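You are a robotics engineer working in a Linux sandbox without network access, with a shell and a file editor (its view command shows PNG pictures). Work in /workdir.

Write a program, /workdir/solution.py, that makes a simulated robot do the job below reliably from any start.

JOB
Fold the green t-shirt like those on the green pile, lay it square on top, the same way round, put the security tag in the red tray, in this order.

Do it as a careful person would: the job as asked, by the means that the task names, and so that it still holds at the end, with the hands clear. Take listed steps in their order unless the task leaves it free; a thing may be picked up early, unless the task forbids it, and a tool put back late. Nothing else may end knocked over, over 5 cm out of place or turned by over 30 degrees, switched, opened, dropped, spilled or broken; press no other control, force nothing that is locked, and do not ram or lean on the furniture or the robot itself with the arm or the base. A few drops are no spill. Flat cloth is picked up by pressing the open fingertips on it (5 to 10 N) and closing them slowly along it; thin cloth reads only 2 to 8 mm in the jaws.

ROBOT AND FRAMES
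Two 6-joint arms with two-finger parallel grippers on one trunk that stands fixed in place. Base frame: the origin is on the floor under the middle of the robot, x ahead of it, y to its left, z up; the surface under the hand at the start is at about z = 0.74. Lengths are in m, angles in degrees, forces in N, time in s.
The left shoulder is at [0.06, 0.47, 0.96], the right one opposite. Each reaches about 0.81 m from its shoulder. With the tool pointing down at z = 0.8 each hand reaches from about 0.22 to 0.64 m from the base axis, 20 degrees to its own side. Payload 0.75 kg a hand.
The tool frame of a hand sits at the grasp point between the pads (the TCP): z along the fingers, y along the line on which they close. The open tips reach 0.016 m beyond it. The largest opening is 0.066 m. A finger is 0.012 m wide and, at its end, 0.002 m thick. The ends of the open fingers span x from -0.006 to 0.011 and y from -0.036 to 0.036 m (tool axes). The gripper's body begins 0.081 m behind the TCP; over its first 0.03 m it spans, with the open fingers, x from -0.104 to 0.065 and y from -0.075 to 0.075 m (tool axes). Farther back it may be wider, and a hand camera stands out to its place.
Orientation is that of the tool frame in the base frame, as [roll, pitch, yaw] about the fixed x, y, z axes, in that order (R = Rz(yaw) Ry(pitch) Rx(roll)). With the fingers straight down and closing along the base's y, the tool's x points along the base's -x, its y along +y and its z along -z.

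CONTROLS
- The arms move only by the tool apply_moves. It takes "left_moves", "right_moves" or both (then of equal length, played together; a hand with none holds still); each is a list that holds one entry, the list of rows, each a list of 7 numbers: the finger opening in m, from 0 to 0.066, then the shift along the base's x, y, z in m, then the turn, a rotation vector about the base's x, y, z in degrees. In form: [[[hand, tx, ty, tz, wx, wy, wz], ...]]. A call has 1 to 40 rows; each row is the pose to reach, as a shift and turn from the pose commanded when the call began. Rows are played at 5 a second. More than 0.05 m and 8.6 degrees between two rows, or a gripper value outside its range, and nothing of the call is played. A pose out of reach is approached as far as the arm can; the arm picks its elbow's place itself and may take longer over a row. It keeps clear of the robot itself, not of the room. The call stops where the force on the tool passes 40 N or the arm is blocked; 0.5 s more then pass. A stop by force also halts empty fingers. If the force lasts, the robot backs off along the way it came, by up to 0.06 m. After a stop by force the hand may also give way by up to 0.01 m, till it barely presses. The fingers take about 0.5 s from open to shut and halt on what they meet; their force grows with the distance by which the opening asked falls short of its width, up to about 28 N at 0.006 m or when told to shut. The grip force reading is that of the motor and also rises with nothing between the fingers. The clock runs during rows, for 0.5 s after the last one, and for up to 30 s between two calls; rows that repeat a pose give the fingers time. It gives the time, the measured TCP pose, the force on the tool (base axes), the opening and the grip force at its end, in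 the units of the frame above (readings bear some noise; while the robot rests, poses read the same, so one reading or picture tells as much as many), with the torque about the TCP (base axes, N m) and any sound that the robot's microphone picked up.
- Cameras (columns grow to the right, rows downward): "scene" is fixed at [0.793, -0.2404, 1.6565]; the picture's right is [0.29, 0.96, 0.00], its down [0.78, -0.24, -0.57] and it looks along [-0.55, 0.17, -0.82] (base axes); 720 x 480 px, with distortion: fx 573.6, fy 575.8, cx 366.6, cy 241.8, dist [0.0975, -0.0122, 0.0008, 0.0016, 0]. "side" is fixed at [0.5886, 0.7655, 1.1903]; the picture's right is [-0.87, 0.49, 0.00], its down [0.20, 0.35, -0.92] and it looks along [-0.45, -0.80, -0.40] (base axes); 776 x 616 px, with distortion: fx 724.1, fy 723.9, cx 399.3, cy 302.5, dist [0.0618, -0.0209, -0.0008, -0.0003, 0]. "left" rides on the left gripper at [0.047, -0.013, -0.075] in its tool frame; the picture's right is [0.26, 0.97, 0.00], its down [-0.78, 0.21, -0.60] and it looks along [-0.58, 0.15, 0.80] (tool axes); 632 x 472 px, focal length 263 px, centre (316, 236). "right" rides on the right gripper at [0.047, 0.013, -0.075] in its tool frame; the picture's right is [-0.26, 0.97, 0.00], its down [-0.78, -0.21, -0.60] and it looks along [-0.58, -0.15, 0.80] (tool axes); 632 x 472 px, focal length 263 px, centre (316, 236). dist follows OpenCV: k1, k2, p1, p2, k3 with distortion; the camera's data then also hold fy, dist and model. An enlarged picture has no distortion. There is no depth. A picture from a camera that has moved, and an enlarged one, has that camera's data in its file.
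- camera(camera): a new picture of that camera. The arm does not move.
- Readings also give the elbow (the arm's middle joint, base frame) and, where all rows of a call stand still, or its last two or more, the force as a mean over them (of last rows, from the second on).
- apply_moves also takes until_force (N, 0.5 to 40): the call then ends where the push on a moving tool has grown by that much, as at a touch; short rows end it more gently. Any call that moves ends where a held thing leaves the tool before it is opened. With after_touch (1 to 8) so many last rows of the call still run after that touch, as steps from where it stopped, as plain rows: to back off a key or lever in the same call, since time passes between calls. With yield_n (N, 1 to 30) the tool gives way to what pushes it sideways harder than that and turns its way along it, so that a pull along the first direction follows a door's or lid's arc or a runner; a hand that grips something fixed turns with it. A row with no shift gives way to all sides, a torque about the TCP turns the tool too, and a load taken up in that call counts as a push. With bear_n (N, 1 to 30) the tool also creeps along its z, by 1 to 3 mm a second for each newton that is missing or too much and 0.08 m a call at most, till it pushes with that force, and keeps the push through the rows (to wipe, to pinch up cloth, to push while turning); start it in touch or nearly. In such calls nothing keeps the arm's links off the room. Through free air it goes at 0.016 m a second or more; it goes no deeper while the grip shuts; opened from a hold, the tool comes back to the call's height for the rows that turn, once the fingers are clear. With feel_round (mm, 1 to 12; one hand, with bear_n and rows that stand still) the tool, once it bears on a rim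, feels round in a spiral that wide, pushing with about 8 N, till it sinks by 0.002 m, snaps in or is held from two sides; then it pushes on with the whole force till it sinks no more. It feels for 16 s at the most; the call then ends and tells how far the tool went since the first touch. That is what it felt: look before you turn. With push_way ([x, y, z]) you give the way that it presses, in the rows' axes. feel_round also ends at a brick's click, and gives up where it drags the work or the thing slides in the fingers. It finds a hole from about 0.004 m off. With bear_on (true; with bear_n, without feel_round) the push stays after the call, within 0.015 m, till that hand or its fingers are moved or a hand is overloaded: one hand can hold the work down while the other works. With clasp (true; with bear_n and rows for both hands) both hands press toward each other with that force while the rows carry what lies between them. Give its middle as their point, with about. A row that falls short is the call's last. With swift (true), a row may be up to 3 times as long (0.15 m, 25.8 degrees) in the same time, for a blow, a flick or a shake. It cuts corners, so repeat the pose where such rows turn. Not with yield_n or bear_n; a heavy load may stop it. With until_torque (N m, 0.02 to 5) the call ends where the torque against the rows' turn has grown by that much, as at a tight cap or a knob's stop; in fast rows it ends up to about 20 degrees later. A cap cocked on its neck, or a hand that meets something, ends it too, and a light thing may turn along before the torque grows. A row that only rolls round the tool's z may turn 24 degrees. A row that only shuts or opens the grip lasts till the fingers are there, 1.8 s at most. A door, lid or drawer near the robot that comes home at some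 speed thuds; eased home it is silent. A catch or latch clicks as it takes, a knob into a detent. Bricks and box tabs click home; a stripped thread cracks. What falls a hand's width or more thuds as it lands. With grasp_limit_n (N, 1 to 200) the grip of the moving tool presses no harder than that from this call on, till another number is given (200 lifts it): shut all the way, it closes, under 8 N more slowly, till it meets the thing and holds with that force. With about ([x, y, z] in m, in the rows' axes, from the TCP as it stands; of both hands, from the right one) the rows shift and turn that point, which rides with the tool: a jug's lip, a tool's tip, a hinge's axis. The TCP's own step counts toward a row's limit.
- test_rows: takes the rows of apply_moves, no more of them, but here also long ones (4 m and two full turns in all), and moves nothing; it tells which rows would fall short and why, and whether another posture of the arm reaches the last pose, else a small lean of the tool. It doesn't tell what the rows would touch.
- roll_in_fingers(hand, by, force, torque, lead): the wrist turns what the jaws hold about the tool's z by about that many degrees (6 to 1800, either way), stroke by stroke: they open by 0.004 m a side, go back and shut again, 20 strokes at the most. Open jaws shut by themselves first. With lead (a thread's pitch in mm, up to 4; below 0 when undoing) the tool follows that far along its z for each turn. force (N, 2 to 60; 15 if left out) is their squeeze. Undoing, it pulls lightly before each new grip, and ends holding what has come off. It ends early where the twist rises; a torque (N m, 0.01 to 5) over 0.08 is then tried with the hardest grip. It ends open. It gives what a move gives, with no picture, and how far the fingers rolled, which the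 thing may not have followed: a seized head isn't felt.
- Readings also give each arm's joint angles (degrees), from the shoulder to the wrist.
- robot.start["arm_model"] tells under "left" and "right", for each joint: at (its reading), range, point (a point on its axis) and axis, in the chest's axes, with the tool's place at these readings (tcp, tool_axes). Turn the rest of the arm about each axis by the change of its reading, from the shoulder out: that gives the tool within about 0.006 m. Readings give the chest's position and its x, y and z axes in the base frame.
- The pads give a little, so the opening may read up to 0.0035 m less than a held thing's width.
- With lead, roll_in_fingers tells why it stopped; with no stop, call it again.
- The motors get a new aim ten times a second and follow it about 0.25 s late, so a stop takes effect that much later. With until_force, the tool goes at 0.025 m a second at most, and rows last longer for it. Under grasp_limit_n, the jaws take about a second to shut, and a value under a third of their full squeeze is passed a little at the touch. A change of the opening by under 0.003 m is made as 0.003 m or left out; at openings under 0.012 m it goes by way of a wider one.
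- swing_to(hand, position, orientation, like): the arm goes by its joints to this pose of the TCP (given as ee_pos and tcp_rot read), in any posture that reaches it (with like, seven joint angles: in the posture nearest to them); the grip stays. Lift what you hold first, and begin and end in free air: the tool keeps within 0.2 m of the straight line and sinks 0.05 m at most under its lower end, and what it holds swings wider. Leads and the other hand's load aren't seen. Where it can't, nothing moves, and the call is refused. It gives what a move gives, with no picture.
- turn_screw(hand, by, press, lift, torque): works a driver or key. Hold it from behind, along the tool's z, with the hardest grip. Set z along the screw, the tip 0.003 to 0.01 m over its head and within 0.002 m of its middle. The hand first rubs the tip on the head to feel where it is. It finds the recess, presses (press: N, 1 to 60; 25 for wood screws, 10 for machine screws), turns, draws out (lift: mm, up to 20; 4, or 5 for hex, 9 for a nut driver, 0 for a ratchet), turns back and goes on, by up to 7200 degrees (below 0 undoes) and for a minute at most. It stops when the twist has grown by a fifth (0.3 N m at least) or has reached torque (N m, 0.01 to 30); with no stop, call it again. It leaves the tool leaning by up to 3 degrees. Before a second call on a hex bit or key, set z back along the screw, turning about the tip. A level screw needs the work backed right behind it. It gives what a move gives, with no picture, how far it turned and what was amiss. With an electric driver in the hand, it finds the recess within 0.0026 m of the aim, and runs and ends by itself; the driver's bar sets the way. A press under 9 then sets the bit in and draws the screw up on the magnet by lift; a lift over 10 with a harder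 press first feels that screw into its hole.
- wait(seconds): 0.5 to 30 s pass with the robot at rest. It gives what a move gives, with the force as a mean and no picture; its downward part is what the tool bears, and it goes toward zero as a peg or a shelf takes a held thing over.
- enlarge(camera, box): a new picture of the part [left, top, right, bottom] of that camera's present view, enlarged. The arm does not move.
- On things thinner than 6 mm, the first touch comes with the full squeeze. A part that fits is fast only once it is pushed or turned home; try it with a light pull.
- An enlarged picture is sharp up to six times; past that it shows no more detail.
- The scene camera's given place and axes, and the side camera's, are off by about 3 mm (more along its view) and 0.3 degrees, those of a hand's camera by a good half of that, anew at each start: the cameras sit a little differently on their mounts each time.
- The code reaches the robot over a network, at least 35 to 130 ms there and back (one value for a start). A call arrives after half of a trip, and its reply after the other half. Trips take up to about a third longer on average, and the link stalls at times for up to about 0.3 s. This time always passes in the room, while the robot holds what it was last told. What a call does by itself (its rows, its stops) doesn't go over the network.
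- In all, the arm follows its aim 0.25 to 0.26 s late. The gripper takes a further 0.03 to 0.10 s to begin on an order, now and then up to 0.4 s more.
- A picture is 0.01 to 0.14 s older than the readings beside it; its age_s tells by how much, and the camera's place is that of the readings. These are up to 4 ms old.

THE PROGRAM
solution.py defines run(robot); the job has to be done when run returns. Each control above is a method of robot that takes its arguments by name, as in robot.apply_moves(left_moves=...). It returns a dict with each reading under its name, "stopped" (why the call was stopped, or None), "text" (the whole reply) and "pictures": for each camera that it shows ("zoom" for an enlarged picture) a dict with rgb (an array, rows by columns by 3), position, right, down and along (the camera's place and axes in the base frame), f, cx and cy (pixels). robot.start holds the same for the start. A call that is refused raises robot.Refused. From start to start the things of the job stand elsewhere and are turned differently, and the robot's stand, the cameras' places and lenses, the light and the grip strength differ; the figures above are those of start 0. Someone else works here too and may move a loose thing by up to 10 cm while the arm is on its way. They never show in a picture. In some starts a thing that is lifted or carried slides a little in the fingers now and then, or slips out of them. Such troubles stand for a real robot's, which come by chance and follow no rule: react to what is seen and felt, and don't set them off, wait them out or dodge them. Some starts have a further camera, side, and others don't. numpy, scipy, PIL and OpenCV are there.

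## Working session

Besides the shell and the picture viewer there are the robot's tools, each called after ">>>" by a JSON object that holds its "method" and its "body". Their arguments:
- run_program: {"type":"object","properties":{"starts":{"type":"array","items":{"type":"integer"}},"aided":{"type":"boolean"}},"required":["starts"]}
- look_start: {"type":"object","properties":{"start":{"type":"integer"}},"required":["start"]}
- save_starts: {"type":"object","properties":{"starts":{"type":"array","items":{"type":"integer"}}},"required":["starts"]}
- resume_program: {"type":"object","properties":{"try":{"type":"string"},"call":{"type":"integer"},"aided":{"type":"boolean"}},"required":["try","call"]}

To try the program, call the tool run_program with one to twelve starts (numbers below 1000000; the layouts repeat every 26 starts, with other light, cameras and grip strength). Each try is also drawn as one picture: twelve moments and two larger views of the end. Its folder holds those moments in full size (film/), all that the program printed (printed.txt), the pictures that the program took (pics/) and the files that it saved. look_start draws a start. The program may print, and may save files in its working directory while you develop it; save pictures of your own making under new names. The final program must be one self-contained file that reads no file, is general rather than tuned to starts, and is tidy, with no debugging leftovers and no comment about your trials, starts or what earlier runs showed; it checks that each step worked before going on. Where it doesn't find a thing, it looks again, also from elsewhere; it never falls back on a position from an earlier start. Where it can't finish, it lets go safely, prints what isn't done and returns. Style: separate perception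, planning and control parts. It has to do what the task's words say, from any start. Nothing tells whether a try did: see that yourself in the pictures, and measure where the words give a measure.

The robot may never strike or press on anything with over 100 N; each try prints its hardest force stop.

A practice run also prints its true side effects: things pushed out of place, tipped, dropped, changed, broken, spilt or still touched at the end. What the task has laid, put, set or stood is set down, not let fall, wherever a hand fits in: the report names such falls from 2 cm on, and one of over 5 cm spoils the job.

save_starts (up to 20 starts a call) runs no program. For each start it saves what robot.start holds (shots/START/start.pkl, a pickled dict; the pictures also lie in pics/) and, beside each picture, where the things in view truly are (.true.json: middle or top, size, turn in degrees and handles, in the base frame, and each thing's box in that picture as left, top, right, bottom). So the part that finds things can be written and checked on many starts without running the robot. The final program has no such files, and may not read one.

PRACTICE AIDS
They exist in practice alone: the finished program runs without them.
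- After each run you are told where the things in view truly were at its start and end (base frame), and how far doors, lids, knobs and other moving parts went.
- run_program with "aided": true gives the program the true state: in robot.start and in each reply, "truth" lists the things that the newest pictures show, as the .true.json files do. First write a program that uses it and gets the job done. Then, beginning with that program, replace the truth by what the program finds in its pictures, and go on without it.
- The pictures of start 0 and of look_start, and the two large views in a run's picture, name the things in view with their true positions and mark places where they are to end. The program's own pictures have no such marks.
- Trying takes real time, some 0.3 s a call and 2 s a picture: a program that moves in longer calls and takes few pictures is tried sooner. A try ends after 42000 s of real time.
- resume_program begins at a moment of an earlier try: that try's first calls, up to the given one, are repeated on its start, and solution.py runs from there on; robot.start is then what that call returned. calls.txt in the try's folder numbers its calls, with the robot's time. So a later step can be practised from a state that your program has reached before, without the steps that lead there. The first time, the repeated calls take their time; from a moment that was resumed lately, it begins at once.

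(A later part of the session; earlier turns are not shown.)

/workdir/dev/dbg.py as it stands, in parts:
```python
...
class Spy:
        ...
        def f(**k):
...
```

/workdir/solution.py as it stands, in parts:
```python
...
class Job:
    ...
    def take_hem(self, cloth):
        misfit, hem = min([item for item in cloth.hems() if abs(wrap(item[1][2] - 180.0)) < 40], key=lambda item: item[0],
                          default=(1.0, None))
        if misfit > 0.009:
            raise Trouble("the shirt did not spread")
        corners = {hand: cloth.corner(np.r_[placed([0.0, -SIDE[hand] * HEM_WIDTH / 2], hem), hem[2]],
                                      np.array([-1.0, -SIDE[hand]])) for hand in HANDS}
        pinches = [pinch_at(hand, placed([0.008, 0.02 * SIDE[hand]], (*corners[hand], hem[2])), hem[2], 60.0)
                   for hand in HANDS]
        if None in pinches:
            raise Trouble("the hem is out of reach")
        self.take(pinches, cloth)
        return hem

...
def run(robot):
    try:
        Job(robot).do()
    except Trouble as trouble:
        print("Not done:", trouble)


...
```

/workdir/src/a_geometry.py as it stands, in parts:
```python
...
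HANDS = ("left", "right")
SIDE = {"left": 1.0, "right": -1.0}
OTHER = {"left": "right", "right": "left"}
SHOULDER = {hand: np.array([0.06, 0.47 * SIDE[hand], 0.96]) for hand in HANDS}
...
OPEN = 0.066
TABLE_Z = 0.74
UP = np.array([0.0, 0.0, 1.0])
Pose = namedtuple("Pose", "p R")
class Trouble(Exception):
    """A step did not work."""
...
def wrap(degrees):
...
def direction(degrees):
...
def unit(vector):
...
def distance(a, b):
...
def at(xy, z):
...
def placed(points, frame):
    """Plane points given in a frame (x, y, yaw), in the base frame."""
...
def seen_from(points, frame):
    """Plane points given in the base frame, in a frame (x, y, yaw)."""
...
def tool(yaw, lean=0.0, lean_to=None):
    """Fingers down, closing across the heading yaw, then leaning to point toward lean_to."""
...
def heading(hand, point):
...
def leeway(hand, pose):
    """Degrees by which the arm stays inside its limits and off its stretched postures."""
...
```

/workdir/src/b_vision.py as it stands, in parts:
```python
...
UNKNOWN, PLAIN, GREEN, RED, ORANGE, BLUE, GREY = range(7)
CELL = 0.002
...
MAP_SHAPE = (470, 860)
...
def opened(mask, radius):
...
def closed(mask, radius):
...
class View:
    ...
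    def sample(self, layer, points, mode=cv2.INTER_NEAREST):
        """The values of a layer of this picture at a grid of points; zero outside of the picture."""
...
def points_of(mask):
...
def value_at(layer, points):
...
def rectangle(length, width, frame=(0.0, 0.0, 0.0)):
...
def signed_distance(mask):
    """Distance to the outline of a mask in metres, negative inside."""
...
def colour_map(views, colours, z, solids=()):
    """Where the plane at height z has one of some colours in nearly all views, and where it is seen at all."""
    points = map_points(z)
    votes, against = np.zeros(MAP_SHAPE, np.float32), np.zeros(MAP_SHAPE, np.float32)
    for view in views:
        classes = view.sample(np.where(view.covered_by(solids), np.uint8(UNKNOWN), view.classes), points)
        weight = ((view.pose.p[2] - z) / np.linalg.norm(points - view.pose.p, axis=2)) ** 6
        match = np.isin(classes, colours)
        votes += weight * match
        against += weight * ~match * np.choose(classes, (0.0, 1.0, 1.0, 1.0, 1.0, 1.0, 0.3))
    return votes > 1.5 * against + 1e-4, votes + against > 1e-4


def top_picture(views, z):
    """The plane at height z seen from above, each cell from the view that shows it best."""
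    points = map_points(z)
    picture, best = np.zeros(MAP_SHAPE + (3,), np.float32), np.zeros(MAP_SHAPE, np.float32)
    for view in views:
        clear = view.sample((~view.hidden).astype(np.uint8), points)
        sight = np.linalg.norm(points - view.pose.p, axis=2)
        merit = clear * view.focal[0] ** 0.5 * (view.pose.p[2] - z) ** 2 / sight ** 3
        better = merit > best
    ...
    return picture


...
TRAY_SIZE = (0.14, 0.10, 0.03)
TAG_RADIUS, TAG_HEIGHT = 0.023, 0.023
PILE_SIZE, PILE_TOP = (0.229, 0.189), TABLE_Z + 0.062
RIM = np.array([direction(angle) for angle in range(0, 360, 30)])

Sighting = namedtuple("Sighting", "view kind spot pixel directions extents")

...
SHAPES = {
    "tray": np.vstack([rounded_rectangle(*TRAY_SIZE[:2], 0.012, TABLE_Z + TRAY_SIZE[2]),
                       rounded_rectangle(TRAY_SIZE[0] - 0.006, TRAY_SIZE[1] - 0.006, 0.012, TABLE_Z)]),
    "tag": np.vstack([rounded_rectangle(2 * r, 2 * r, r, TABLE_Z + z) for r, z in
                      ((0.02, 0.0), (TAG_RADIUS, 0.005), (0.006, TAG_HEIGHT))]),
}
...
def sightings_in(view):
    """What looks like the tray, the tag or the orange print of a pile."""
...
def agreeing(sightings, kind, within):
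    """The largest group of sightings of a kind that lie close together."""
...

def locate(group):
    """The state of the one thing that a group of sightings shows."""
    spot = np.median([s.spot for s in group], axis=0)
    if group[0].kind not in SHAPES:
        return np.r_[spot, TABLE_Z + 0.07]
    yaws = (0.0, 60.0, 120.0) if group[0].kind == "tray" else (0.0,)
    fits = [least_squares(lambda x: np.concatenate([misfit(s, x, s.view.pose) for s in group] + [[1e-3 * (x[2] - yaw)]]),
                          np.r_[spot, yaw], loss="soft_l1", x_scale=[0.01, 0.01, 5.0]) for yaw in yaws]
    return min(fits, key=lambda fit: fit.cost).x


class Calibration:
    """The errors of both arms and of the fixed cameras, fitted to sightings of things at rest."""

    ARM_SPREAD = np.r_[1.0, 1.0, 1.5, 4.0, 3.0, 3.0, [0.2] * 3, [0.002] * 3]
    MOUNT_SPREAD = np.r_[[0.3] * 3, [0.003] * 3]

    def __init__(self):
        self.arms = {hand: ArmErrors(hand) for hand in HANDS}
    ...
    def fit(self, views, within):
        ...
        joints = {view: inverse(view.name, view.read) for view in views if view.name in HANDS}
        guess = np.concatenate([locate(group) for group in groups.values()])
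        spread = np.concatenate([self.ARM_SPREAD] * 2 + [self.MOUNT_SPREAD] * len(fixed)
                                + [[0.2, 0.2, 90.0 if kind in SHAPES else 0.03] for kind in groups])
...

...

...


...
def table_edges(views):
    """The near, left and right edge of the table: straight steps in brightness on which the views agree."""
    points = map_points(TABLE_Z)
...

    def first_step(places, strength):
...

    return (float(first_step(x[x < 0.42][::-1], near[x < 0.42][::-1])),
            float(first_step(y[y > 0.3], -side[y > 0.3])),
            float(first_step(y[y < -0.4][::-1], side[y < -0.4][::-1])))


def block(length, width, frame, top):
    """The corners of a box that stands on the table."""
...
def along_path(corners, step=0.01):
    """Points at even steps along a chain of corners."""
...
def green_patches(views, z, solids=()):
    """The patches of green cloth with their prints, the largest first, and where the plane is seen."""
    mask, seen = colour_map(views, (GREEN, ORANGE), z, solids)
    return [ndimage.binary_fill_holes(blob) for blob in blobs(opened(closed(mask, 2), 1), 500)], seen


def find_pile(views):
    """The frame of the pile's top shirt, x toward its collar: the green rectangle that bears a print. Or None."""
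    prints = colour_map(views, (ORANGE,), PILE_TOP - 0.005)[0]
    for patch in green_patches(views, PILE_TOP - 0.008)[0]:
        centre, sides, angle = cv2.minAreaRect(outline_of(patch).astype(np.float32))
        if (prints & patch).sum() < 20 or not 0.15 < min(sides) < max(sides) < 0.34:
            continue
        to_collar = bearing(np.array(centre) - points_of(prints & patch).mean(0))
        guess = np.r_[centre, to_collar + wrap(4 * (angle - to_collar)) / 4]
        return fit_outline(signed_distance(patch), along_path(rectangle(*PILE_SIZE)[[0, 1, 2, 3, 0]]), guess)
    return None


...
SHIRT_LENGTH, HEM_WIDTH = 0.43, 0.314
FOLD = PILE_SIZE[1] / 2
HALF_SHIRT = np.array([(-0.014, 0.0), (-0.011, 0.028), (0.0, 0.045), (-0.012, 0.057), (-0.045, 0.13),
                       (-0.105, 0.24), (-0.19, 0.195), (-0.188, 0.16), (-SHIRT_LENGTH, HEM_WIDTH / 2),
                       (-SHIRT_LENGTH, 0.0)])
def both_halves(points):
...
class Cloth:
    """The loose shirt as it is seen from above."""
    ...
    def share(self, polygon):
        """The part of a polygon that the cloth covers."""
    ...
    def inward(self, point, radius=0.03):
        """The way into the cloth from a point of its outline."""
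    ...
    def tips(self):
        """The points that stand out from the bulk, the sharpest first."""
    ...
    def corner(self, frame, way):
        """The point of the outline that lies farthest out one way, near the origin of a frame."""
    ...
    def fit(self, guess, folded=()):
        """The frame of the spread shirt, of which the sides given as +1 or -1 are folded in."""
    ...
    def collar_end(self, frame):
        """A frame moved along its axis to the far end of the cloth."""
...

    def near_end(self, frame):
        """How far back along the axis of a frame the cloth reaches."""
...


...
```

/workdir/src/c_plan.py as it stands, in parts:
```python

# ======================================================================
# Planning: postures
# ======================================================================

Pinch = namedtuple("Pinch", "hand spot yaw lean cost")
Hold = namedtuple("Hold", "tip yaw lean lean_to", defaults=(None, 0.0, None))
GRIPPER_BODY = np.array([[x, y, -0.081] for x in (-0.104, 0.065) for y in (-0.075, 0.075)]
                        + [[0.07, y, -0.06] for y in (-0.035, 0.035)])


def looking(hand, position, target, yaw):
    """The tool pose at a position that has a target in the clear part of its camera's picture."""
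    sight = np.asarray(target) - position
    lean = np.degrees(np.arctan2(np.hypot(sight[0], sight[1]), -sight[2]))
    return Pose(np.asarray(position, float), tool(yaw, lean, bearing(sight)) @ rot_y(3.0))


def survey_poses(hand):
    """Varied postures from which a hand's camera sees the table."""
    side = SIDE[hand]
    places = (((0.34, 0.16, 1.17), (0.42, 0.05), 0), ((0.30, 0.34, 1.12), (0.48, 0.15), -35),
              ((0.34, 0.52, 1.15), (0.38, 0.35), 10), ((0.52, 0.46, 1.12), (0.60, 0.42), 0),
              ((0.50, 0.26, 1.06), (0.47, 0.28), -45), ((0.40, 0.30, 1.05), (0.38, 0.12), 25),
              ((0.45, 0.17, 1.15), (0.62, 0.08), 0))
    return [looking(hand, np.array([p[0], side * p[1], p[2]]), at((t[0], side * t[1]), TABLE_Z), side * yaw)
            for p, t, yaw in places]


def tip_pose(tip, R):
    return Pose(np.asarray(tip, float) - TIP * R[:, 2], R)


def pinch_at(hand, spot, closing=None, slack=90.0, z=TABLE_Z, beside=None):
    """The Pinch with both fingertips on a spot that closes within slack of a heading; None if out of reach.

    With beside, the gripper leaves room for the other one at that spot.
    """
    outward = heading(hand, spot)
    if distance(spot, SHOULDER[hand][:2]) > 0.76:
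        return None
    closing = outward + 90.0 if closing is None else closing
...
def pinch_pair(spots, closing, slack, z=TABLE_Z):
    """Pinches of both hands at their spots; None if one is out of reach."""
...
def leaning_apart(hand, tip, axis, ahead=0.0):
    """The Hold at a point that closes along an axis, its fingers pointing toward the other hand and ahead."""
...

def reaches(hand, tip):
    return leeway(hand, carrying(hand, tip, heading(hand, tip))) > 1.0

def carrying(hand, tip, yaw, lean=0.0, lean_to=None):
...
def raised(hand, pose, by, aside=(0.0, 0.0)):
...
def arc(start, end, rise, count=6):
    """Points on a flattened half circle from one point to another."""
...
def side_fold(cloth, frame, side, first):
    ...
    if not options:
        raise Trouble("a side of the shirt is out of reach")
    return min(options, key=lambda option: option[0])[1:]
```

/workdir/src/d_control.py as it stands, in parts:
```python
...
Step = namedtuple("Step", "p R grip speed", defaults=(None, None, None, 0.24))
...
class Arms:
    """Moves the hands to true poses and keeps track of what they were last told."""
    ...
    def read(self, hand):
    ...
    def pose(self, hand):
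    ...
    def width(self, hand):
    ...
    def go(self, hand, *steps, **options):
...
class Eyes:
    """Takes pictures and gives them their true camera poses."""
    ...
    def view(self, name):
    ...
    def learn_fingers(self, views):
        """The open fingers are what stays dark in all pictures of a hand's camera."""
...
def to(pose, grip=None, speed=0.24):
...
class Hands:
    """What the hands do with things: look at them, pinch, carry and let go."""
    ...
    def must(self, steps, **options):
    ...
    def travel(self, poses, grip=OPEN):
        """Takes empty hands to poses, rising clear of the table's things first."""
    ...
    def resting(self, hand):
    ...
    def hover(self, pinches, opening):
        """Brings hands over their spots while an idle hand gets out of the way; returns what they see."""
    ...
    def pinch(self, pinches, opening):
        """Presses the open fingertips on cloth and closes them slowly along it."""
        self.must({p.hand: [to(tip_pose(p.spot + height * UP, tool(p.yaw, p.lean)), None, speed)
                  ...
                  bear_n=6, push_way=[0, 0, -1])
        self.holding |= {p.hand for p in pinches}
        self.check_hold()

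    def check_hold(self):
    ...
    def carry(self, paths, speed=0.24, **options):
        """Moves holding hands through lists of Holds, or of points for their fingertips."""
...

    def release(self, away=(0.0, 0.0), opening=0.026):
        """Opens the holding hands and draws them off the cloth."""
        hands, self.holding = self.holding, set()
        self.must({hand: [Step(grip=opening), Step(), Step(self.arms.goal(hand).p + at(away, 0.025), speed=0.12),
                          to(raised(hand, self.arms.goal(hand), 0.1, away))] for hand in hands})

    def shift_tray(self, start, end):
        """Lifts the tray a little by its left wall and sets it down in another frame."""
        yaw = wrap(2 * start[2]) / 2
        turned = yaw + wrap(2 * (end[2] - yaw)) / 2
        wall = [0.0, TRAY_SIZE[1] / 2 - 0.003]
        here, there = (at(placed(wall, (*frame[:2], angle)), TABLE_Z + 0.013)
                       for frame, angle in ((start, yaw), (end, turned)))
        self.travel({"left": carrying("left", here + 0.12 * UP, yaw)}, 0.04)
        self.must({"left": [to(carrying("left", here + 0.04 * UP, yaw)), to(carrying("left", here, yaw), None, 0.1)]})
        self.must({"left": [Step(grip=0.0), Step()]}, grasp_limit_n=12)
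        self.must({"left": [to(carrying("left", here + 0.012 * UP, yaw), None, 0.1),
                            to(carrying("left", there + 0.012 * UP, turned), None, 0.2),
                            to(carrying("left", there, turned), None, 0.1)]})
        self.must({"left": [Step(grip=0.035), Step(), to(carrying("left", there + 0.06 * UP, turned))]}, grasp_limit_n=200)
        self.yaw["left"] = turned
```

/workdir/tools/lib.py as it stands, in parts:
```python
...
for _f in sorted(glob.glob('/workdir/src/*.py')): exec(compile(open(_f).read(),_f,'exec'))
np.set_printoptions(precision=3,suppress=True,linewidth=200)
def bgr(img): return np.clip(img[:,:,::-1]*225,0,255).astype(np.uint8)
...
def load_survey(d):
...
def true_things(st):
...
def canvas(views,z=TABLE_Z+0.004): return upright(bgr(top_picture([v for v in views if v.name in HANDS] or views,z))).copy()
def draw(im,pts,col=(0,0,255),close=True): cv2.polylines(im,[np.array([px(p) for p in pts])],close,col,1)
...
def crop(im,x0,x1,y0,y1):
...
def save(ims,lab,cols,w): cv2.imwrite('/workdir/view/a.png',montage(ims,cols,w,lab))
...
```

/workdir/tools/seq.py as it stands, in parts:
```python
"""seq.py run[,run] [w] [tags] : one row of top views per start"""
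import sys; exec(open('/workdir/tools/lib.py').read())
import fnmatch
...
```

View /workdir/view/a.png

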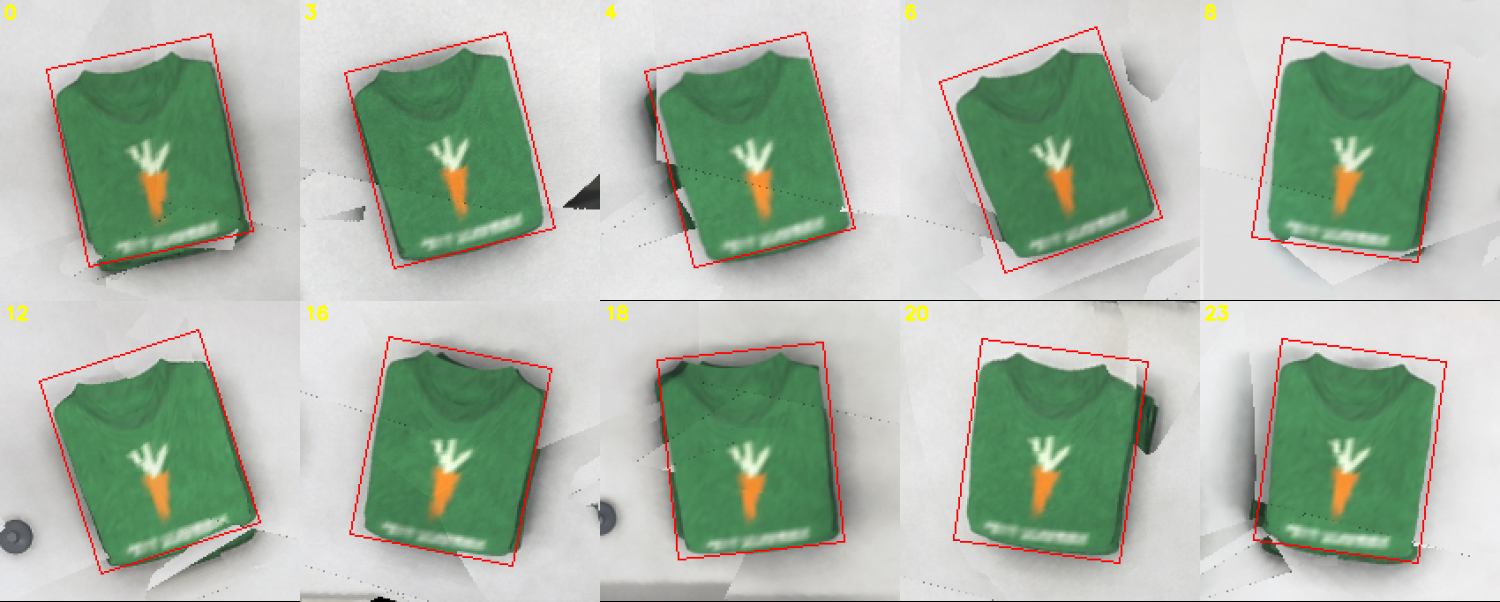

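```bash
cd /workdir && mkdir -p old/src010 && cp src/*.py old/src010/ && python3 - <<'E'
import re
p='src/b_vision.py'; s=open(p).read()
# --- locate: prints are triangulated too
a=s.index('def locate(group):'); b=s.index('class Calibration:')
s=s[:a]+'''def locate(group):
    """The state of the one thing that a group of sightings shows."""
    spot = np.median([s.spot for s in group], axis=0)
    thirds, scale = {"tray": ((0.0, 60.0, 120.0), 5.0), "tag": ((0.0,), 5.0)}.get(group[0].kind, ((PILE_TOP,), 0.01))
    fits = [least_squares(lambda x: np.concatenate([misfit(s, x, s.view.pose) for s in group]
                                                   + [[0.01 * (x[2] - third) / scale]]),
                          np.r_[spot, third], loss="soft_l1", x_scale=[0.01, 0.01, scale]) for third in thirds]
    return min(fits, key=lambda fit: fit.cost).x


def find_thing(views, kind, near=None, within=0.16):
    """The state of the tray, the tag or a print, if it is seen near a place; else None."""
    sightings = [s for view in views for s in sightings_in(view) if near is None or distance(s.spot, near[:2]) < within]
    group = agreeing(sightings, kind, 0.05)
    return locate(group) if group else None


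'''+s[b:]
s=s.replace('''        guess = np.concatenate([locate(group) for group in groups.values()])
''','''        guess = np.concatenate([locate(group) if kind in SHAPES else
                                at(np.median([s.spot for s in group], axis=0), PILE_TOP) for kind, group in groups.items()])
''')
s=s.replace('"""The near, left and right edge of the table: straight','"""The near and the left edge of the table: straight')
s=s.replace('''            float(first_step(y[y > 0.3], -side[y > 0.3])),
            float(first_step(y[y < -0.4][::-1], side[y < -0.4][::-1])))''','''            float(first_step(y[y > 0.3], -side[y > 0.3])))''')
a=s.index('def find_pile(views):'); b=s.index('# ======================================================================\n# Perception: the shirt')
s=s[:a]+'''def find_pile(views):
    """The frame of the pile's top shirt, x toward its collar: the green block around a print. Or None."""
    z = PILE_TOP - 0.006
    field = signed_distance(np.any(green_patches(views, z) + [np.zeros(MAP_SHAPE, bool)], axis=0))
    shape = along_path(both_halves(HALF_FOLDED))
    frames = [np.r_[points_of(blob).mean(0) + PRINT_BACK * direction(yaw), yaw]
              for blob in blobs(colour_map(views, (ORANGE,), z), 60) for yaw in np.arange(-180.0, 180.0)]
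    misfits = [np.minimum(np.abs(value_at(field, placed(shape, frame))), 0.02).mean() for frame in frames]
    return frames[np.argmin(misfits)] if frames and min(misfits) < 0.012 else None


'''+s[b:]
s=s.replace('''PILE_SIZE, PILE_TOP = (0.229, 0.189), TABLE_Z + 0.062
''','''PILE_SIZE, PILE_TOP = (0.229, 0.189), TABLE_Z + 0.062
PRINT_BACK = 0.045          # the orange print lies this far behind the middle of a folded shirt
HALF_FOLDED = np.array([(0.098, 0.0), (0.112, 0.045), (0.088, 0.091), (-0.114, 0.091), (-0.114, 0.0)])
''')
s=s.replace('''    """The patches of green cloth with their prints, the largest first, and where the plane is seen."""
    mask, seen = colour_map(views, (GREEN, ORANGE), z, solids)
    return [ndimage.binary_fill_holes(blob) for blob in blobs(opened(closed(mask, 2), 1), 500)], seen
''','''    """The patches of green cloth with their prints, the largest first."""
    mask = colour_map(views, (GREEN, ORANGE), z, solids)
    return [ndimage.binary_fill_holes(blob) for blob in blobs(opened(closed(mask, 2), 1), 500)]
''')
s=s.replace('''in nearly all views, and where it is seen at all."""''','''in nearly all views."""''').replace("    return votes > 1.5 * against + 1e-4, votes + against > 1e-4","    return votes > 1.5 * against + 1e-4")
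a=s.index('def top_picture(views, z):'); b=s.index('# ======================================================================\n# Perception: the tray')
open('dev/top.py','w').write(s[a:b]); s=s[:a]+s[b:]
a=s.index('    def near_end(self, frame):')
s=s[:a]+'''    def edge(self, frame, point, way):
        """The last point of cloth on the ray from a point along a way, all in a frame."""
        ray = np.asarray(point) + np.outer(np.arange(0.3, -0.05, -CELL / 2), way)
        return ray[np.argmax(value_at(self.field, placed(ray, frame)) < 0)]

    def strip(self, frame):
        """The frame on the middle line of the shirt with its sides folded in, and its widths along it."""
        lengths = np.linspace(-0.06, -0.38, 17)
        sides = np.array([[self.edge(frame, (u, 0.0), (0.0, side))[1] for u in lengths] for side in (1, -1)])
        slope, offset = np.polyfit(lengths, sides.mean(0), 1)
        return np.r_[placed([0.0, offset], frame), frame[2] + np.degrees(np.arctan(slope))], sides[0] - sides[1]

    def box(self, yaw):
        """The frame and size of the rectangle, turned about as given, that fits the cloth best."""
        def tightest(angle):
            local = seen_from(self.outline, (0.0, 0.0, angle))
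            low, high = np.percentile(local, (4, 96), axis=0)
            return np.prod(high - low), np.r_[placed((low + high) / 2, (0.0, 0.0, angle)), angle], high - low

        return min((tightest(angle) for angle in yaw + np.arange(-40.0, 40.5)), key=lambda box: box[0])[1:]

    def still_in(self, view, spot):
        """Whether a picture shows the cloth around a spot where it was."""
        cells = spot[:2] + CELL * 2 * (np.indices((31, 31)).transpose(1, 2, 0) - 15)
        classes = view.sample(view.classes, np.dstack([cells, np.full(cells.shape[:2], spot[2] + 0.004)]))
        depth = value_at(self.field, cells)
        return ((classes == PLAIN) & (depth < -0.012) | (classes == GREEN) & (depth > 0.03)).mean() < 0.08


def find_cloth(views, solids, z=TABLE_Z + 0.004):
    """The largest patch of green on the table beside some solids, or None."""
    patches = [p for p in green_patches(views, z, solids) if points_of(p)[:, 0].mean() < 0.85]
    if not patches:
        return None
    return Cloth(patches[0], (colour_map(views, (ORANGE,), z, solids) & patches[0]).sum() > 30)
'''
open(p,'w').write(s)

p='src/c_plan.py'; s=open(p).read()
s=s.replace('''def reaches(hand, tip):''','''def pressing(hand, start, end, z, turn=0.0):
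    """Poses with both fingertips level that go from one point to another as they turn; None if out of reach."""
    outward = heading(hand, max(start, end, key=lambda point: distance(point, SHOULDER[hand][:2])))
    for lean in (0.0,) if abs(turn) > 30.0 else np.arange(0.0, 45.1, 5.0):
        poses = [tip_pose(at(start + (end - start) * part, z), tool(outward + (part - 0.5) * turn, lean))
                 for part in np.linspace(0.0, 1.0, 5)]
        if all(leeway(hand, Pose(pose.p + rise * UP, pose.R)) > 2.0 for pose in poses for rise in (0.0, 0.03)):
            return poses
    return None


def reaches(hand, tip):''')
a=s.index('# ======================================================================\n# Planning: where the shirt is spread')
s=s[:a]+'''# ======================================================================
# Planning: the use of the table
# ======================================================================

SHIRT_OUTLINE = both_halves(HALF_SHIRT)
TABLE_LENGTH = 1.29


def hull(*polygons):
    return cv2.convexHull(np.vstack(polygons).astype(np.float32))[:, 0].astype(float)


def gap(polygon, other):
    """The least distance from a polygon to the outline of another; negative where they overlap."""
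    contour = np.asarray(polygon, np.float32) * 1000.0
    return min(-cv2.pointPolygonTest(contour, tuple(1000.0 * point), True)
               for point in along_path(np.vstack([other, other[:1]]))) / 1000.0


def shoulders_on(pile):
    """Where the hands hold the folded shirt when it lies on a pile."""
    return {hand: at(placed([0.09, 0.07 * SIDE[hand]], pile), PILE_TOP + 0.02) for hand in HANDS}


class Table:
    """Where the shirt is worked on, and where the other things stand meanwhile."""

    def __init__(self, near_edge, left_edge):
        self.near, self.left, self.right = near_edge, left_edge, left_edge - TABLE_LENGTH
        self.y = min(max(0.0, self.right + 0.55), left_edge - 0.43)
        self.spread = np.array([max(near_edge - 0.05, 0.255) + SHIRT_LENGTH, self.y, 0.0])
        self.turning = np.array([max(0.4, near_edge + 0.15), self.y + 0.12, 0.0])
        self.swept = hull(placed(SHIRT_OUTLINE, self.spread), rectangle(0.02, 0.38, (0.27, self.y, 0.0)))

    def tray_berth(self, tray):
        """Where the tray is out of the shirt's way; None if it is so already."""
        if tray[1] > self.y and gap(hull(self.swept, self.turning[:2] + 0.15 * RIM), rectangle(*TRAY_SIZE[:2], tray)) > 0.04:
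            return None
        return np.array([max(self.near + 0.1, 0.33), min(self.left - 0.07, self.y + 0.38), 0.0])

    def pile_berth(self, pile):
        """Where the pile is out of the shirt's way: as near its place as may be."""
        for y in np.arange(pile[1], min(pile[1], self.right + 0.125) - 0.005, -0.01):
            berth = np.array([pile[0], y, pile[2]])
            if gap(self.swept, rectangle(*PILE_SIZE, berth)) > 0.025:
                break
        return berth

    def pile_dock(self, pile, package=None):
        """The nearest place for the pile at which both hands can lay the folded shirt on it."""
        package = rectangle(*PILE_SIZE, self.turning) if package is None else package
        places = [np.array([x, y, pile[2]]) for x in np.arange(self.near + 0.15, 0.58, 0.02)
                  for y in np.arange(-0.3, 0.0, 0.02)]

        def shortfall(place):
            reach = max(distance(tip[:2], SHOULDER[hand][:2]) for hand, tip in shoulders_on(place).items())
            return max(reach - 0.71, 0.0) + 3.0 * max(0.04 - gap(package, rectangle(*PILE_SIZE, place)), 0.0)

        return min(places, key=lambda place: 20.0 * shortfall(place) + distance(place[:2], pile[:2]))

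    def tag_berth(self, tag, piles):
        """The nearest spot where the tag is clear of the shirt and of the pile's way; None if it is so already."""
        taken = (self.swept, hull(*[rectangle(*PILE_SIZE, pile) for pile in piles]))

        def room(spot):
            return min(gap(polygon, spot + TAG_RADIUS * RIM) for polygon in taken)

        if room(tag[:2]) > 0.025:
            return None
        spots = [np.array([x, y]) for x in np.arange(max(self.near + 0.04, 0.29), 0.6, 0.02)
                 for y in np.arange(max(self.right + 0.05, -0.75), -0.25, 0.02)]
        return min(spots, key=lambda spot: 20.0 * max(0.045 - room(spot), 0.0) + distance(spot, tag[:2]))


# ======================================================================
# Planning: how the shirt is folded
# ======================================================================

SLEEVE, HEM, ANYWHERE = (-0.22, 0.0, -0.12, 0.35), (-0.6, -0.3, -0.39, 0.8), (-0.6, 0.0, -0.2, 0.0)


def farthest_for_both(y, span, z):
    """The largest x at which both hands reach their ends of a span."""
    return next((x for x in np.arange(0.74, 0.4, -0.01)
                 if all(reaches(hand, np.array([x, y + SIDE[hand] * span / 2, z])) for hand in HANDS)), 0.4)


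def hem_pinches(cloth, hem):
    """Pinches at both corners of the spread shirt's hem."""
    corners = {hand: cloth.corner(np.r_[placed([0.0, SIDE[hand] * HEM_WIDTH / 2], hem), hem[2]],
                                  np.array([-1.0, SIDE[hand]])) for hand in HANDS}
    return pinch_pair({hand: placed([0.01, -0.02 * SIDE[hand]], (*corners[hand], hem[2])) for hand in HANDS}, hem[2], 30.0)


def end_spots(cloth, frame, u, way, inset):
    """Spots in a frame, just inside both corners of the end of a strip that lies one way from u."""
    spots = {}
    for hand in HANDS:
        v = cloth.edge(frame, (u, 0.0), (0.0, SIDE[hand]))[1] - 0.022 * SIDE[hand]
        spots[hand] = cloth.edge(frame, (u - 0.04 * way, v), (way, 0.0)) - [inset * way, 0.0]
    return spots


def side_fold(cloth, frame, side, part, near_edge):
    """(Pinch, goal) that folds in what stands out on a part of one side of the strip; None if nothing does."""
    low, high, best, weight = part
    local = seen_from(cloth.outline, frame)
    out = np.where((low < local[:, 0]) & (local[:, 0] < high) & (cloth.outline[:, 0] > near_edge + 0.018),
                   side * local[:, 1] - FOLD, -1.0)
    if out.max() < 0.014:
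        return None
    merit = out - weight * np.abs(local[:, 0] - best)
    options = []
    for index in [i for i in np.argsort(-merit) if out[i] > 0.4 * out.max()][:240:4]:
        spot = cloth.outline[index] + 0.011 * cloth.inward(cloth.outline[index])
        u, v = seen_from(spot, frame)
        depth = 2 * FOLD - side * v
        for back in (0.0, 0.015, 0.03):
            goal = placed([u - back, side * (min(depth, HEM_GOAL) if u < -0.25 else depth)], frame)
            for hand in HANDS:
                pinch = reaches(hand, at(goal, TABLE_Z + 0.03)) and pinch_at(hand, spot, frame[2] + 90.0, 60.0)
                if pinch:
                    strain = max(0.0, distance(goal, SHOULDER[hand][:2]) - 0.62)
                    options.append((0.008 * pinch.cost + 0.15 * strain + 0.4 * back - merit[index], pinch, goal))
        if len(options) > 12:
            break
    if not options:
        raise Trouble("a side of the shirt is out of reach")
    return min(options, key=lambda option: option[0])[1:]


HEM_GOAL = 0.03
'''
open(p,'w').write(s)

p='src/d_control.py'; s=open(p).read()
a=s.index('    def release(self');
s=s[:a]+'''    def release(self, away=(0.0, 0.0), opening=0.026):
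        """Opens the holding hands and draws them off the cloth."""
        hands, self.holding = self.holding, set()
        self.must({hand: [Step(grip=opening), Step(), Step(self.arms.goal(hand).p + at(away, 0.012), speed=0.1),
                          to(raised(hand, self.arms.goal(hand), 0.1, away))] for hand in hands})

    def let_go(self):
        """After trouble: lays down over the table what a hand may still hold, and lifts both hands clear."""
        for hand in [hand for hand in self.holding if self.arms.width(hand) > 0.001]:
            tip = self.arms.tip(hand)
            if tip[2] > TABLE_Z + 0.05:
                spot = np.array([0.45, 0.08 * SIDE[hand]])
                self.arms.go(OTHER[hand], to(self.resting(OTHER[hand])))
                self.arms.go(hand, *[to(carrying(hand, at(spot, z), self.yaw[hand])) for z in (tip[2], TABLE_Z + 0.04)])
        self.holding = set()
        self.arms.move({hand: [Step(grip=0.056), Step(), to(raised(hand, self.arms.goal(hand), 0.05))] for hand in HANDS},
                       grasp_limit_n=200)

    def slide(self, hand, start, end, z, turn=0.0):
        """Presses the open fingertips on a soft thing of height z and slides and turns it on the table."""
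        poses = pressing(hand, np.asarray(start[:2]), np.asarray(end[:2]), z, turn)
        if poses is None:
            raise Trouble("a thing to be slid is out of reach")
        self.travel({hand: raised(hand, poses[0], 0.1), OTHER[hand]: self.resting(OTHER[hand])})
        self.must({hand: [to(raised(hand, poses[0], 0.03)), to(poses[0], None, 0.08)]})
        self.must({hand: [Step()] * 3 + [to(pose, None, 0.1) for pose in poses[1:]] + [Step()]},
                  bear_n=4, push_way=[0, 0, -1])
        self.must({hand: [to(raised(hand, self.arms.goal(hand), height), None, 0.15) for height in (0.03, 0.1)]})

    def grasp(self, hand, tip, yaw, least):
        """Lowers the open hand about a rigid thing, closes it gently and checks that it holds it."""
        self.must({hand: [to(carrying(hand, tip + 0.04 * UP, yaw)), to(carrying(hand, tip, yaw), None, 0.08), Step()]})
        self.must({hand: [Step(grip=0.0), Step()]}, grasp_limit_n=14)
        self.yaw[hand] = yaw
        self.holding = {hand}
        if self.arms.width(hand) < least:
            raise Trouble(f"the {hand} hand closed on nothing")

    def set_down(self, hand, tip, opening):
        """Lowers a rigid thing until it stands, opens the hand and lifts it off."""
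        self.must({hand: [to(carrying(hand, tip + 0.004 * UP, self.yaw[hand]), None, 0.08)]})
        self.must({hand: [Step()] * 3}, bear_n=1, push_way=[0, 0, -1])
        self.holding = set()
        self.must({hand: [Step(grip=opening), Step(), to(raised(hand, self.arms.goal(hand), 0.06), None, 0.15)]},
                  grasp_limit_n=200)
'''
open(p,'w').write(s)
E
cat > src/e_job.py <<'E'


# ======================================================================
# The job
# ======================================================================

class Job:
    def __init__(self, robot):
        self.calibration = Calibration()
        self.arms = Arms(robot, self.calibration)
        self.eyes = Eyes(robot, self.arms, self.calibration)
        self.hands = Hands(self.arms, self.eyes)

    # ---------------------------------------------------------------- looking

    def survey(self):
        views = []
        for index, poses in enumerate(zip(*(survey_poses(hand) for hand in HANDS))):
            self.hands.travel(dict(zip(HANDS, poses)))
            views += [self.eyes.view(name) for name in list(HANDS) + (self.eyes.fixed if index == 3 else [])]
        self.eyes.learn_fingers(views)
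        self.calibration.fit(views, 0.09)
        self.table = Table(*table_edges(views))
        views = [view for view in views if view.name in HANDS]
        self.pile = find_pile(views)
        self.tray, self.tag = self.calibration.things["tray"], self.calibration.things["tag"]
        self.cloth = self.cloth_in(views)

    def views_of(self, x, y):
        """Pictures of a place from above, by the hands that reach there."""
        hands = [hand for hand in HANDS if y * SIDE[hand] > -0.2]
        views = []
        if len(hands) == 2:
            for lean in (0.0, 27.0):
                views += self.hands.views({hand: Hold((x, y + 0.19 * SIDE[hand], 1.08 + lean / 900.0), -98.0 * SIDE[hand], lean)
                                           for hand in HANDS})
        else:
            for aside, yaw in ((-0.09, -60.0), (0.07, 30.0)):
                views += self.hands.views({hand: Hold((max(x - 0.06, 0.3), y - aside * SIDE[hand], 1.08), yaw * SIDE[hand])
                                           for hand in hands})
        return views

    def cloth_in(self, views):
        return find_cloth(views, [block(PILE_SIZE[0] + 0.035, PILE_SIZE[1] + 0.03, self.pile, PILE_TOP + 0.003)])

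    def look(self, spot=None):
        """Looks at the shirt anew."""
        x, y = self.table.spread[:2] - [SHIRT_LENGTH / 2, 0.0] if spot is None else spot[:2]
        self.cloth = self.cloth_in(self.views_of(x, np.clip(y, -0.15, 0.15)))
        return self.cloth

    def find(self, kind, near, views=()):
        """The tray or the tag: in some pictures, else looked for around its last place, else all over the table."""
        state = find_thing(views, kind, near)
        if state is None:
            state = find_thing(self.views_of(*near[:2]), kind, near)
        for y in (-0.45, 0.0, 0.35):
            if state is None:
                state = find_thing(self.views_of(0.45, y), kind)
        if state is None:
            raise Trouble(f"the {kind} is not to be seen")
        return state

    # ---------------------------------------------------------------- the tray, the tag and the pile

    def move_tray(self, goal):
        """Lifts the tray a little by its left wall and sets it down in another frame; returns where it stood."""
        def wall(frame):
            return at(placed([0.0, TRAY_SIZE[1] / 2 - 0.003], frame), TABLE_Z + 0.013)

        for _ in range(3):
            before = self.tray = np.r_[self.tray[:2], wrap(2 * self.tray[2]) / 2]
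            self.hands.travel({"left": carrying("left", wall(before) + 0.14 * UP, before[2]), "right": self.hands.resting("right")},
                              {"left": 0.04, "right": OPEN})
            self.tray = self.find("tray", before, [self.eyes.view("left")])
            if distance(self.tray[:2], before[:2]) < 0.02:
                break
        start = np.r_[self.tray[:2], wrap(2 * self.tray[2]) / 2]
        goal = np.r_[goal[:2], start[2] + wrap(2 * (goal[2] - start[2])) / 2]
        self.hands.grasp("left", wall(start), start[2], 0.0005)
        self.hands.must({"left": [to(carrying("left", wall(frame) + rise * UP, frame[2]), None, speed)
                                  for frame, rise, speed in ((start, 0.012, 0.1), (goal, 0.012, 0.2), (goal, 0.0, 0.1))]})
        self.hands.holding = set()
        self.hands.must({"left": [Step(grip=0.035), Step(), to(carrying("left", wall(goal) + 0.06 * UP, goal[2]))]}, grasp_limit_n=200)
        self.hands.yaw["left"] = goal[2]
        self.tray = goal
        return start

    def move_tag(self, hand, goal, floor=0.0, end_yaw=None):
        for _ in range(3):
            before = self.tag
            yaw = -90.0 * SIDE[hand] if before[0] < 0.33 else heading(hand, before)
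            self.hands.travel({hand: carrying(hand, at(before, TABLE_Z + 0.12), yaw), OTHER[hand]: self.hands.resting(OTHER[hand])})
            self.tag = self.find("tag", before, [self.eyes.view(hand)])
            if distance(self.tag[:2], before[:2]) < 0.02:
                break
        self.hands.grasp(hand, at(self.tag, TABLE_Z + 0.001), yaw, 0.03)
        lifted = self.arms.tip(hand)
        end_yaw = (-90.0 * SIDE[hand] if goal[0] < 0.33 else heading(hand, goal)) if end_yaw is None else end_yaw
        self.hands.carry({hand: [at(lifted, TABLE_Z + 0.1), Hold(at(goal, TABLE_Z + 0.1), end_yaw), at(goal, TABLE_Z + 0.04)]}, 0.2)
        self.hands.set_down(hand, at(goal, TABLE_Z + floor), 0.06)
        self.tag = np.r_[goal[:2], 0.0]

    def move_pile(self, goal, top=PILE_TOP):
        if distance(goal[:2], self.pile[:2]) > 0.012:
            self.hands.slide("right", self.pile, goal, top)
            self.pile = np.r_[goal[:2], self.pile[2]]

    def look_at_pile(self):
        self.pile = find_pile(self.views_of(*self.pile[:2]))

    def make_room(self):
        """Moves the tray, the tag and the pile out of the shirt's way."""
        self.pile_home, self.tray_home = self.pile, None
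        berth = self.table.tray_berth(self.tray)
        if berth is not None:
            self.tray_home = self.move_tray(berth)
        aside = self.table.pile_berth(self.pile)
        berth = self.table.tag_berth(self.tag, [self.pile, aside, self.table.pile_dock(aside)])
        if berth is not None:
            self.move_tag("right", berth)
        if distance(aside[:2], self.pile[:2]) > 0.012:
            self.move_pile(aside)
            self.look_at_pile()

    # ---------------------------------------------------------------- spreading

    def take(self, plan, opening=0.036):
        """Pinches the shirt as a plan says; looks and plans anew if it has moved or is missed."""
        for attempt in range(3):
            pinches = plan(self.cloth)
            if not pinches or None in pinches:
                raise Trouble("the shirt is out of reach")
            views = self.hands.hover(pinches, opening)
            if attempt or all(self.cloth.still_in(view, pinch.spot) for view, pinch in zip(views, pinches)):
                if self.hands.pinch(pinches, opening):
                    return pinches
            if self.hands.holding:
                break
            self.look(self.cloth.centre)
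        raise Trouble("the shirt could not be pinched")

    def fetch(self, tip):
        """Slides the heap so that a tip of it comes within the left hand's reach."""
        spot = points_of(self.cloth.field < 0.8 * self.cloth.field.min()).mean(0)
        goal = spot + [max(0.5, self.table.near + 0.22), self.table.y + 0.05] - tip
        self.hands.slide("right" if spot[1] < 0.0 else "left", spot, goal, TABLE_Z + 0.025)
        self.look(goal)

    def stretch(self):
        """Hangs the shirt from a tip, takes the tip farthest from that too, and lays it out between them."""
        def by_tip(hand, tip):
            return pinch_at(hand, tip + 0.012 * self.cloth.inward(tip))

        first = by_tip("left", self.cloth.tips()[0])
        if first is None or first.lean > 30.0:
            self.fetch(self.cloth.tips()[0])
        first, = self.take(lambda cloth: [by_tip("left", cloth.tips()[0])], 0.044)
        x, y = max(0.48, self.table.near + 0.2), self.table.y
        self.hands.carry({"left": [at(first.spot, 0.9), (x, y - 0.08, 1.23), (x, y - 0.1, 1.19),
                                   (x, y + 0.06, 0.98), (x, y + 0.27, 0.8)]})
        self.cloth = self.cloth_in(self.hands.views({"right": Hold((x - 0.15, y - 0.16, 1.08), 0.0)}))
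        held = self.arms.tip("left")[:2]
        second, = self.take(lambda cloth: [by_tip("right", max(cloth.outline, key=lambda p: distance(p, held) - 0.35 * p[0]))], 0.044)
        half = min(0.22, distance(second.spot[:2], held) / 2 + 0.025)
        start = max(self.table.near + 0.02, 0.27)
        path = ((x - 0.06, 0.95), (start, 1.1), (start, 1.06), (start + 0.15, 0.92), (start + 0.35, 0.765))
        self.hands.carry({hand: [(ahead, y + SIDE[hand] * half, z) for ahead, z in path] for hand in HANDS})
        self.hands.release(opening=0.04)

    def hem(self):
        """The frame of the hem, if it lies straight and toward the robot."""
        misfit, hem = min([item for item in self.cloth.hems() if abs(wrap(item[1][2])) < 40], key=lambda item: item[0],
                          default=(1.0, None))
        return hem if misfit < 0.008 else None

    def lay_by_hem(self, hem):
        """Lifts the shirt by the corners of its hem and draws it out flat toward the robot."""
        self.take(lambda cloth: hem_pinches(cloth, hem))
        span = HEM_WIDTH - 0.034
        y, end = self.table.y, self.table.spread[0] - SHIRT_LENGTH + 0.01
        top = TABLE_Z + SHIRT_LENGTH + 0.025
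        far, farther = farthest_for_both(y, span, top), farthest_for_both(y, span, top - 0.06)
        path = ((hem[0] + 0.05, 0.86, 0), (far - 0.2, top - 0.1, 0), (far - 0.1, top, 0), (far, top, 0),
                (farther, top - 0.06, 0), ((farther + end) / 2 + 0.02, 0.93, 20), (end + 0.05, 0.785, 15),
                (end, TABLE_Z + 0.015, 0))
        self.hands.carry({hand: [Hold((x, y + SIDE[hand] * span / 2, z), -90.0 * SIDE[hand], lean, 0.0)
                                 for x, z, lean in path] for hand in HANDS})
        self.hands.release((-0.008, 0.0))

    def spread(self):
        """Works on the shirt until it lies flat, face down, with its hem toward the robot; returns its frame."""
        for _ in range(4):
            hem = self.hem()
            if hem is None:
                self.stretch()
            else:
                self.lay_by_hem(hem)
            cloth = self.look()
            if hem is not None:
                frame = cloth.fit(cloth.collar_end(self.table.spread))
                if cloth.share(placed(SHIRT_OUTLINE, frame)) > 0.84 and not cloth.printed:
                    return frame
        raise Trouble("the shirt did not spread")

    # ---------------------------------------------------------------- folding

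    def fold_in(self, frame, side, part, height):
        """Folds in what stands out on a part of one side; tells whether anything did."""
        move = side_fold(self.cloth, frame, side, part, self.table.near)
        if move is None:
            return False
        pinch, goal = move
        self.take(lambda cloth: [pinch])
        start, goal = self.arms.tip(pinch.hand), at(goal, TABLE_Z + height)
        self.hands.carry({pinch.hand: arc(start, goal, max(RISE * distance(start, goal), 0.025))}, 0.16)
        self.hands.release(WIPE * unit(goal - start)[:2])
        self.look()
        return True

    def fold_sides(self, frame):
        folded = set()
        for side, part in ORDER:
            if part is HEM and frame[0] - SHIRT_LENGTH < self.table.near:
                frame = self.push_on(frame, folded)
            if self.fold_in(frame, side, part, 0.03 if side < 0 and part is not HEM else 0.018):
                folded |= {side} if part is SLEEVE else set()
                frame = self.cloth.fit(frame, folded)
        return frame

    def push_on(self, frame, folded):
        """Slides a shirt whose hem hangs over the table's edge onto the table."""
        shift = np.array([self.table.near + 0.02 - (frame[0] - SHIRT_LENGTH), 0.0])
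        spot = placed([-0.27, 0.0], frame)
        self.hands.slide("left", spot, spot + shift, TABLE_Z + 0.008)
        return self.look().fit(frame + np.r_[shift, 0.0], folded)

    def fold_half(self, frame):
        """Lays the hem on the shoulders; returns the frame of the package, x toward its collar."""
        frame, _ = self.cloth.strip(frame)
        hems = end_spots(self.cloth, frame, -0.38, -1, 0.01)
        shoulders = end_spots(self.cloth, frame, -0.07, 1, 0.02)
        self.take(lambda cloth: pinch_pair({hand: placed(hems[hand], frame) for hand in HANDS}, frame[2], 30.0))
        middle, half = (shoulders["left"] + shoulders["right"]) / 2, (hems["left"][1] - hems["right"][1]) / 2
        back = np.clip(placed(middle, frame)[0] - 0.645, 0.0, 0.1)
        paths = {}
        for hand in HANDS:
            start = at(placed(hems[hand] - [back, 0.0], frame), TABLE_Z + 0.015)
            goal = at(placed(middle + [-back, SIDE[hand] * half], frame), TABLE_Z + 0.025)
            paths[hand] = [leaning_apart(hand, point, frame[2]) for point in [start] + arc(start, goal, HALF_RISE, 8)]
        self.hands.carry(paths, 0.14)
        self.hands.release(0.012 * direction(frame[2]))
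        return self.look(placed([-0.12 - back, 0.0], frame)).box(frame[2])[0]

    def turn_round(self, package):
        """Slides the package nearer and turns it until its open end faces the robot; returns its frame, x toward the crease."""
        self.hands.slide("left", package, self.table.turning, TABLE_Z + 0.012)
        package = self.look(self.table.turning).box(package[2])[0]
        turn = wrap(0.3 * self.pile[2] - package[2]) + 180.0
        self.hands.slide("left", package, self.table.turning, TABLE_Z + 0.012, turn if turn < 180.0 else turn - 360.0)
        return self.look(self.table.turning).box(0.3 * self.pile[2])

    def lay_on_pile(self, package, size):
        """Lifts the package by the corners of its open end and drapes it on the pile, collar side up."""
        spots = end_spots(self.cloth, package, -0.05, -1, 0.012)
        self.take(lambda cloth: pinch_pair({hand: placed(spots[hand], package) for hand in HANDS}, package[2], 30.0), 0.044)
        middle, half = (spots["left"] + spots["right"]) / 2, (spots["left"][1] - spots["right"][1]) / 2
        length = size[0] / 2 - middle[0]
        high = PILE_TOP + length + 0.03
        lift = [(package, middle[0] + u * length, middle[1], TABLE_Z + z * length) for u, z in ((0.04, 0.2), (0.3, 0.65), (0.7, 0.98))]
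        end = PILE_SIZE[0] / 2 - 0.035
        foot = end - length - DRAPE_BACK
        over = [(package, middle[0] + 0.8 * length, middle[1], high), (self.pile, foot, 0.0, high)]
        self.carry_pair(lift + over, half, 0.16)
        self.hanging()
        drape = [(self.pile, foot + u * (end - foot), 0.0, PILE_TOP + 0.015 + z * length) for u, z in DRAPE]
        self.carry_pair(drape, half, 0.12)
        self.hands.release(0.015 * direction(self.pile[2]), 0.03)

    def hanging(self):
        pass

    def carry_pair(self, path, half, speed):
        """Carries cloth between both hands along points (frame, u, v, z)."""
        self.hands.carry({hand: [leaning_apart(hand, at(placed([u, v + SIDE[hand] * half], frame), z), frame[2])
                                 for frame, u, v, z in path] for hand in HANDS}, speed)

    def check_stack(self):
        return self.views_of(*self.pile[:2])

    def do(self):
        self.survey()
        self.make_room()
        package = self.fold_half(self.fold_sides(self.spread()))
        package, size = self.turn_round(package)
        self.move_pile(self.table.pile_dock(self.pile, rectangle(*size, package)))
        self.look_at_pile()
        self.lay_on_pile(package, size)
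        self.check_stack()
        self.move_pile(self.pile_home, PILE_TOP + 0.012)
        self.check_stack()
        if self.tray_home is not None:
            self.move_tray(self.tray_home)
        self.move_tag("right", np.array([max(0.35, self.table.near + 0.06), min(0.0, self.tray[1] - 0.15)]))
        self.tray = self.find("tray", self.tray)
        self.move_tag("left", self.tray, 0.003, wrap(2 * self.tray[2] + 180.0) / 2)
        self.hands.travel({hand: self.hands.resting(hand) for hand in HANDS})


RISE, WIPE, HALF_RISE, DRAPE_BACK = 0.4, 0.012, 0.15, 0.0
DRAPE = ((0.03, 0.9), (0.25, 0.76), (0.55, 0.52), (0.82, 0.24), (1.0, 0.0))
ORDER = [(1, SLEEVE), (-1, SLEEVE), (1, HEM), (-1, HEM), (1, ANYWHERE), (-1, ANYWHERE)]


def run(robot):
    job = Job(robot)
    try:
        job.do()
    except Trouble as trouble:
        job.hands.let_go()
        print("Not done:", trouble)
E
python3 - <<'E'
p='/workdir/src/d_control.py'; s=open(p).read()
s=s.replace('''        """Presses the open fingertips on cloth and closes them slowly along it."""''','''        """Presses the open fingertips on cloth and closes them slowly along it; lets go again unless all hold."""''')
s=s.replace('''        self.holding |= {p.hand for p in pinches}
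        self.check_hold()
''','''        hands = {p.hand for p in pinches}
        self.holding |= hands
        if min(self.arms.width(hand) for hand in hands) > 0.001:
            return True
        self.release(opening=opening, hands=hands)
        return False
''')
s=s.replace('''    def release(self, away=(0.0, 0.0), opening=0.026):
        """Opens the holding hands and draws them off the cloth."""
        hands, self.holding = self.holding, set()
''','''    def release(self, away=(0.0, 0.0), opening=0.026, hands=None):
        """Opens holding hands and draws them off the cloth."""
        hands = hands or self.holding
        self.holding = self.holding - hands
''')
open(p,'w').write(s)
p='/workdir/tools/lib.py'; s=open(p).read()
s=s.replace("np.set_printoptions","exec(open('/workdir/dev/top.py').read())\nnp.set_printoptions",1); open(p,'w').write(s)
E
cat > /tmp/p.py <<'E'
exec(open('/workdir/tools/lib.py').read())
import time
ims=[];lab=[]
for st in (0,3,4,6,8,12,15,16,17,18,20,23):
    views,cal,eyes,T=load_survey(f'runs/006_start{st}'); cal.fit(views,0.09); tb=Table(*table_edges(views)); views=[v for v in views if v.name in HANDS]
    t=true_things(st).get('folded green t-shirt'); t0=time.time(); f=find_pile(views)
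    if t: F=np.r_[t['centre'][:2],t['yaw']+90]; print(st,'err',seen_from(f[:2],F),round(wrap(f[2]-F[2]),1),end=' ')
    tray,tag=cal.things['tray'],cal.things['tag']; aside=tb.pile_berth(f); dock=tb.pile_dock(aside); tg=tb.tag_berth(tag,[f,aside,dock]); tr=tb.tray_berth(tray); print(round(time.time()-t0,1),'dock',dock,[round(distance(p[:2],SHOULDER[h][:2]),2) for h,p in shoulders_on(dock).items()],pressing('right',aside[:2],dock[:2],PILE_TOP) is not None)
    im=canvas(views); draw(im,placed(SHIRT_OUTLINE,tb.spread)); draw(im,rectangle(*PILE_SIZE,aside),(255,0,0)); draw(im,rectangle(*PILE_SIZE,dock),(255,0,255)); draw(im,rectangle(*PILE_SIZE,tb.turning),(0,255,255))
    if tg is not None: draw(im,tg+0.023*RIM,(0,0,0))
    if tr is not None: draw(im,rectangle(0.14,0.1,tr),(0,0,0))
    ims.append(crop(im,0.18,0.85,-0.8,0.55)); lab.append(f'{st}')
save(ims,lab,4,470)
E
python3 /tmp/p.py
```

```text
0 err [-0.001  0.002] -1.0 2.5 dock [ 0.38 -0.2  11.  ] [0.71, 0.47] True
3 err [0.003 0.   ] 1.0 2.5 dock [ 0.384 -0.2   15.   ] [0.7, 0.48] True
4 err [-0.001 -0.001] 1.0 2.2 dock [ 0.384 -0.2   15.   ] [0.7, 0.48] True
6 err [ 0.003 -0.   ] -1.0 2.2 dock [ 0.408 -0.2   18.   ] [0.71, 0.51] True
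8 err [ 0.003 -0.001] -3.0 2.1 dock [  0.424  -0.14  -12.   ] [0.73, 0.5] True
12 err [-0.002  0.002] 0.0 1.9 dock [ 0.47 -0.14 18.  ] [0.7, 0.59] True
2.1 dock [  0.47  -0.16 -23.  ] [0.79, 0.51] True
16 err [ 0. -0.] -3.0 2.7 dock [  0.382  -0.14  -14.   ] [0.71, 0.46] True
17 err [0.001 0.001] 1.0 2.1 dock [ 0.424 -0.18  18.   ] [0.7, 0.53] True
18 err [-0.002  0.004] 0.0 2.8 dock [ 0.382 -0.18   6.   ] [0.7, 0.48] True
20 err [0.004 0.004] -1.0 2.7 dock [ 0.426 -0.12  -9.   ] [0.71, 0.52] True
23 err [0.002 0.002] 0.0 2.3 dock [ 0.382 -0.16  -8.   ] [0.71, 0.46] True
```

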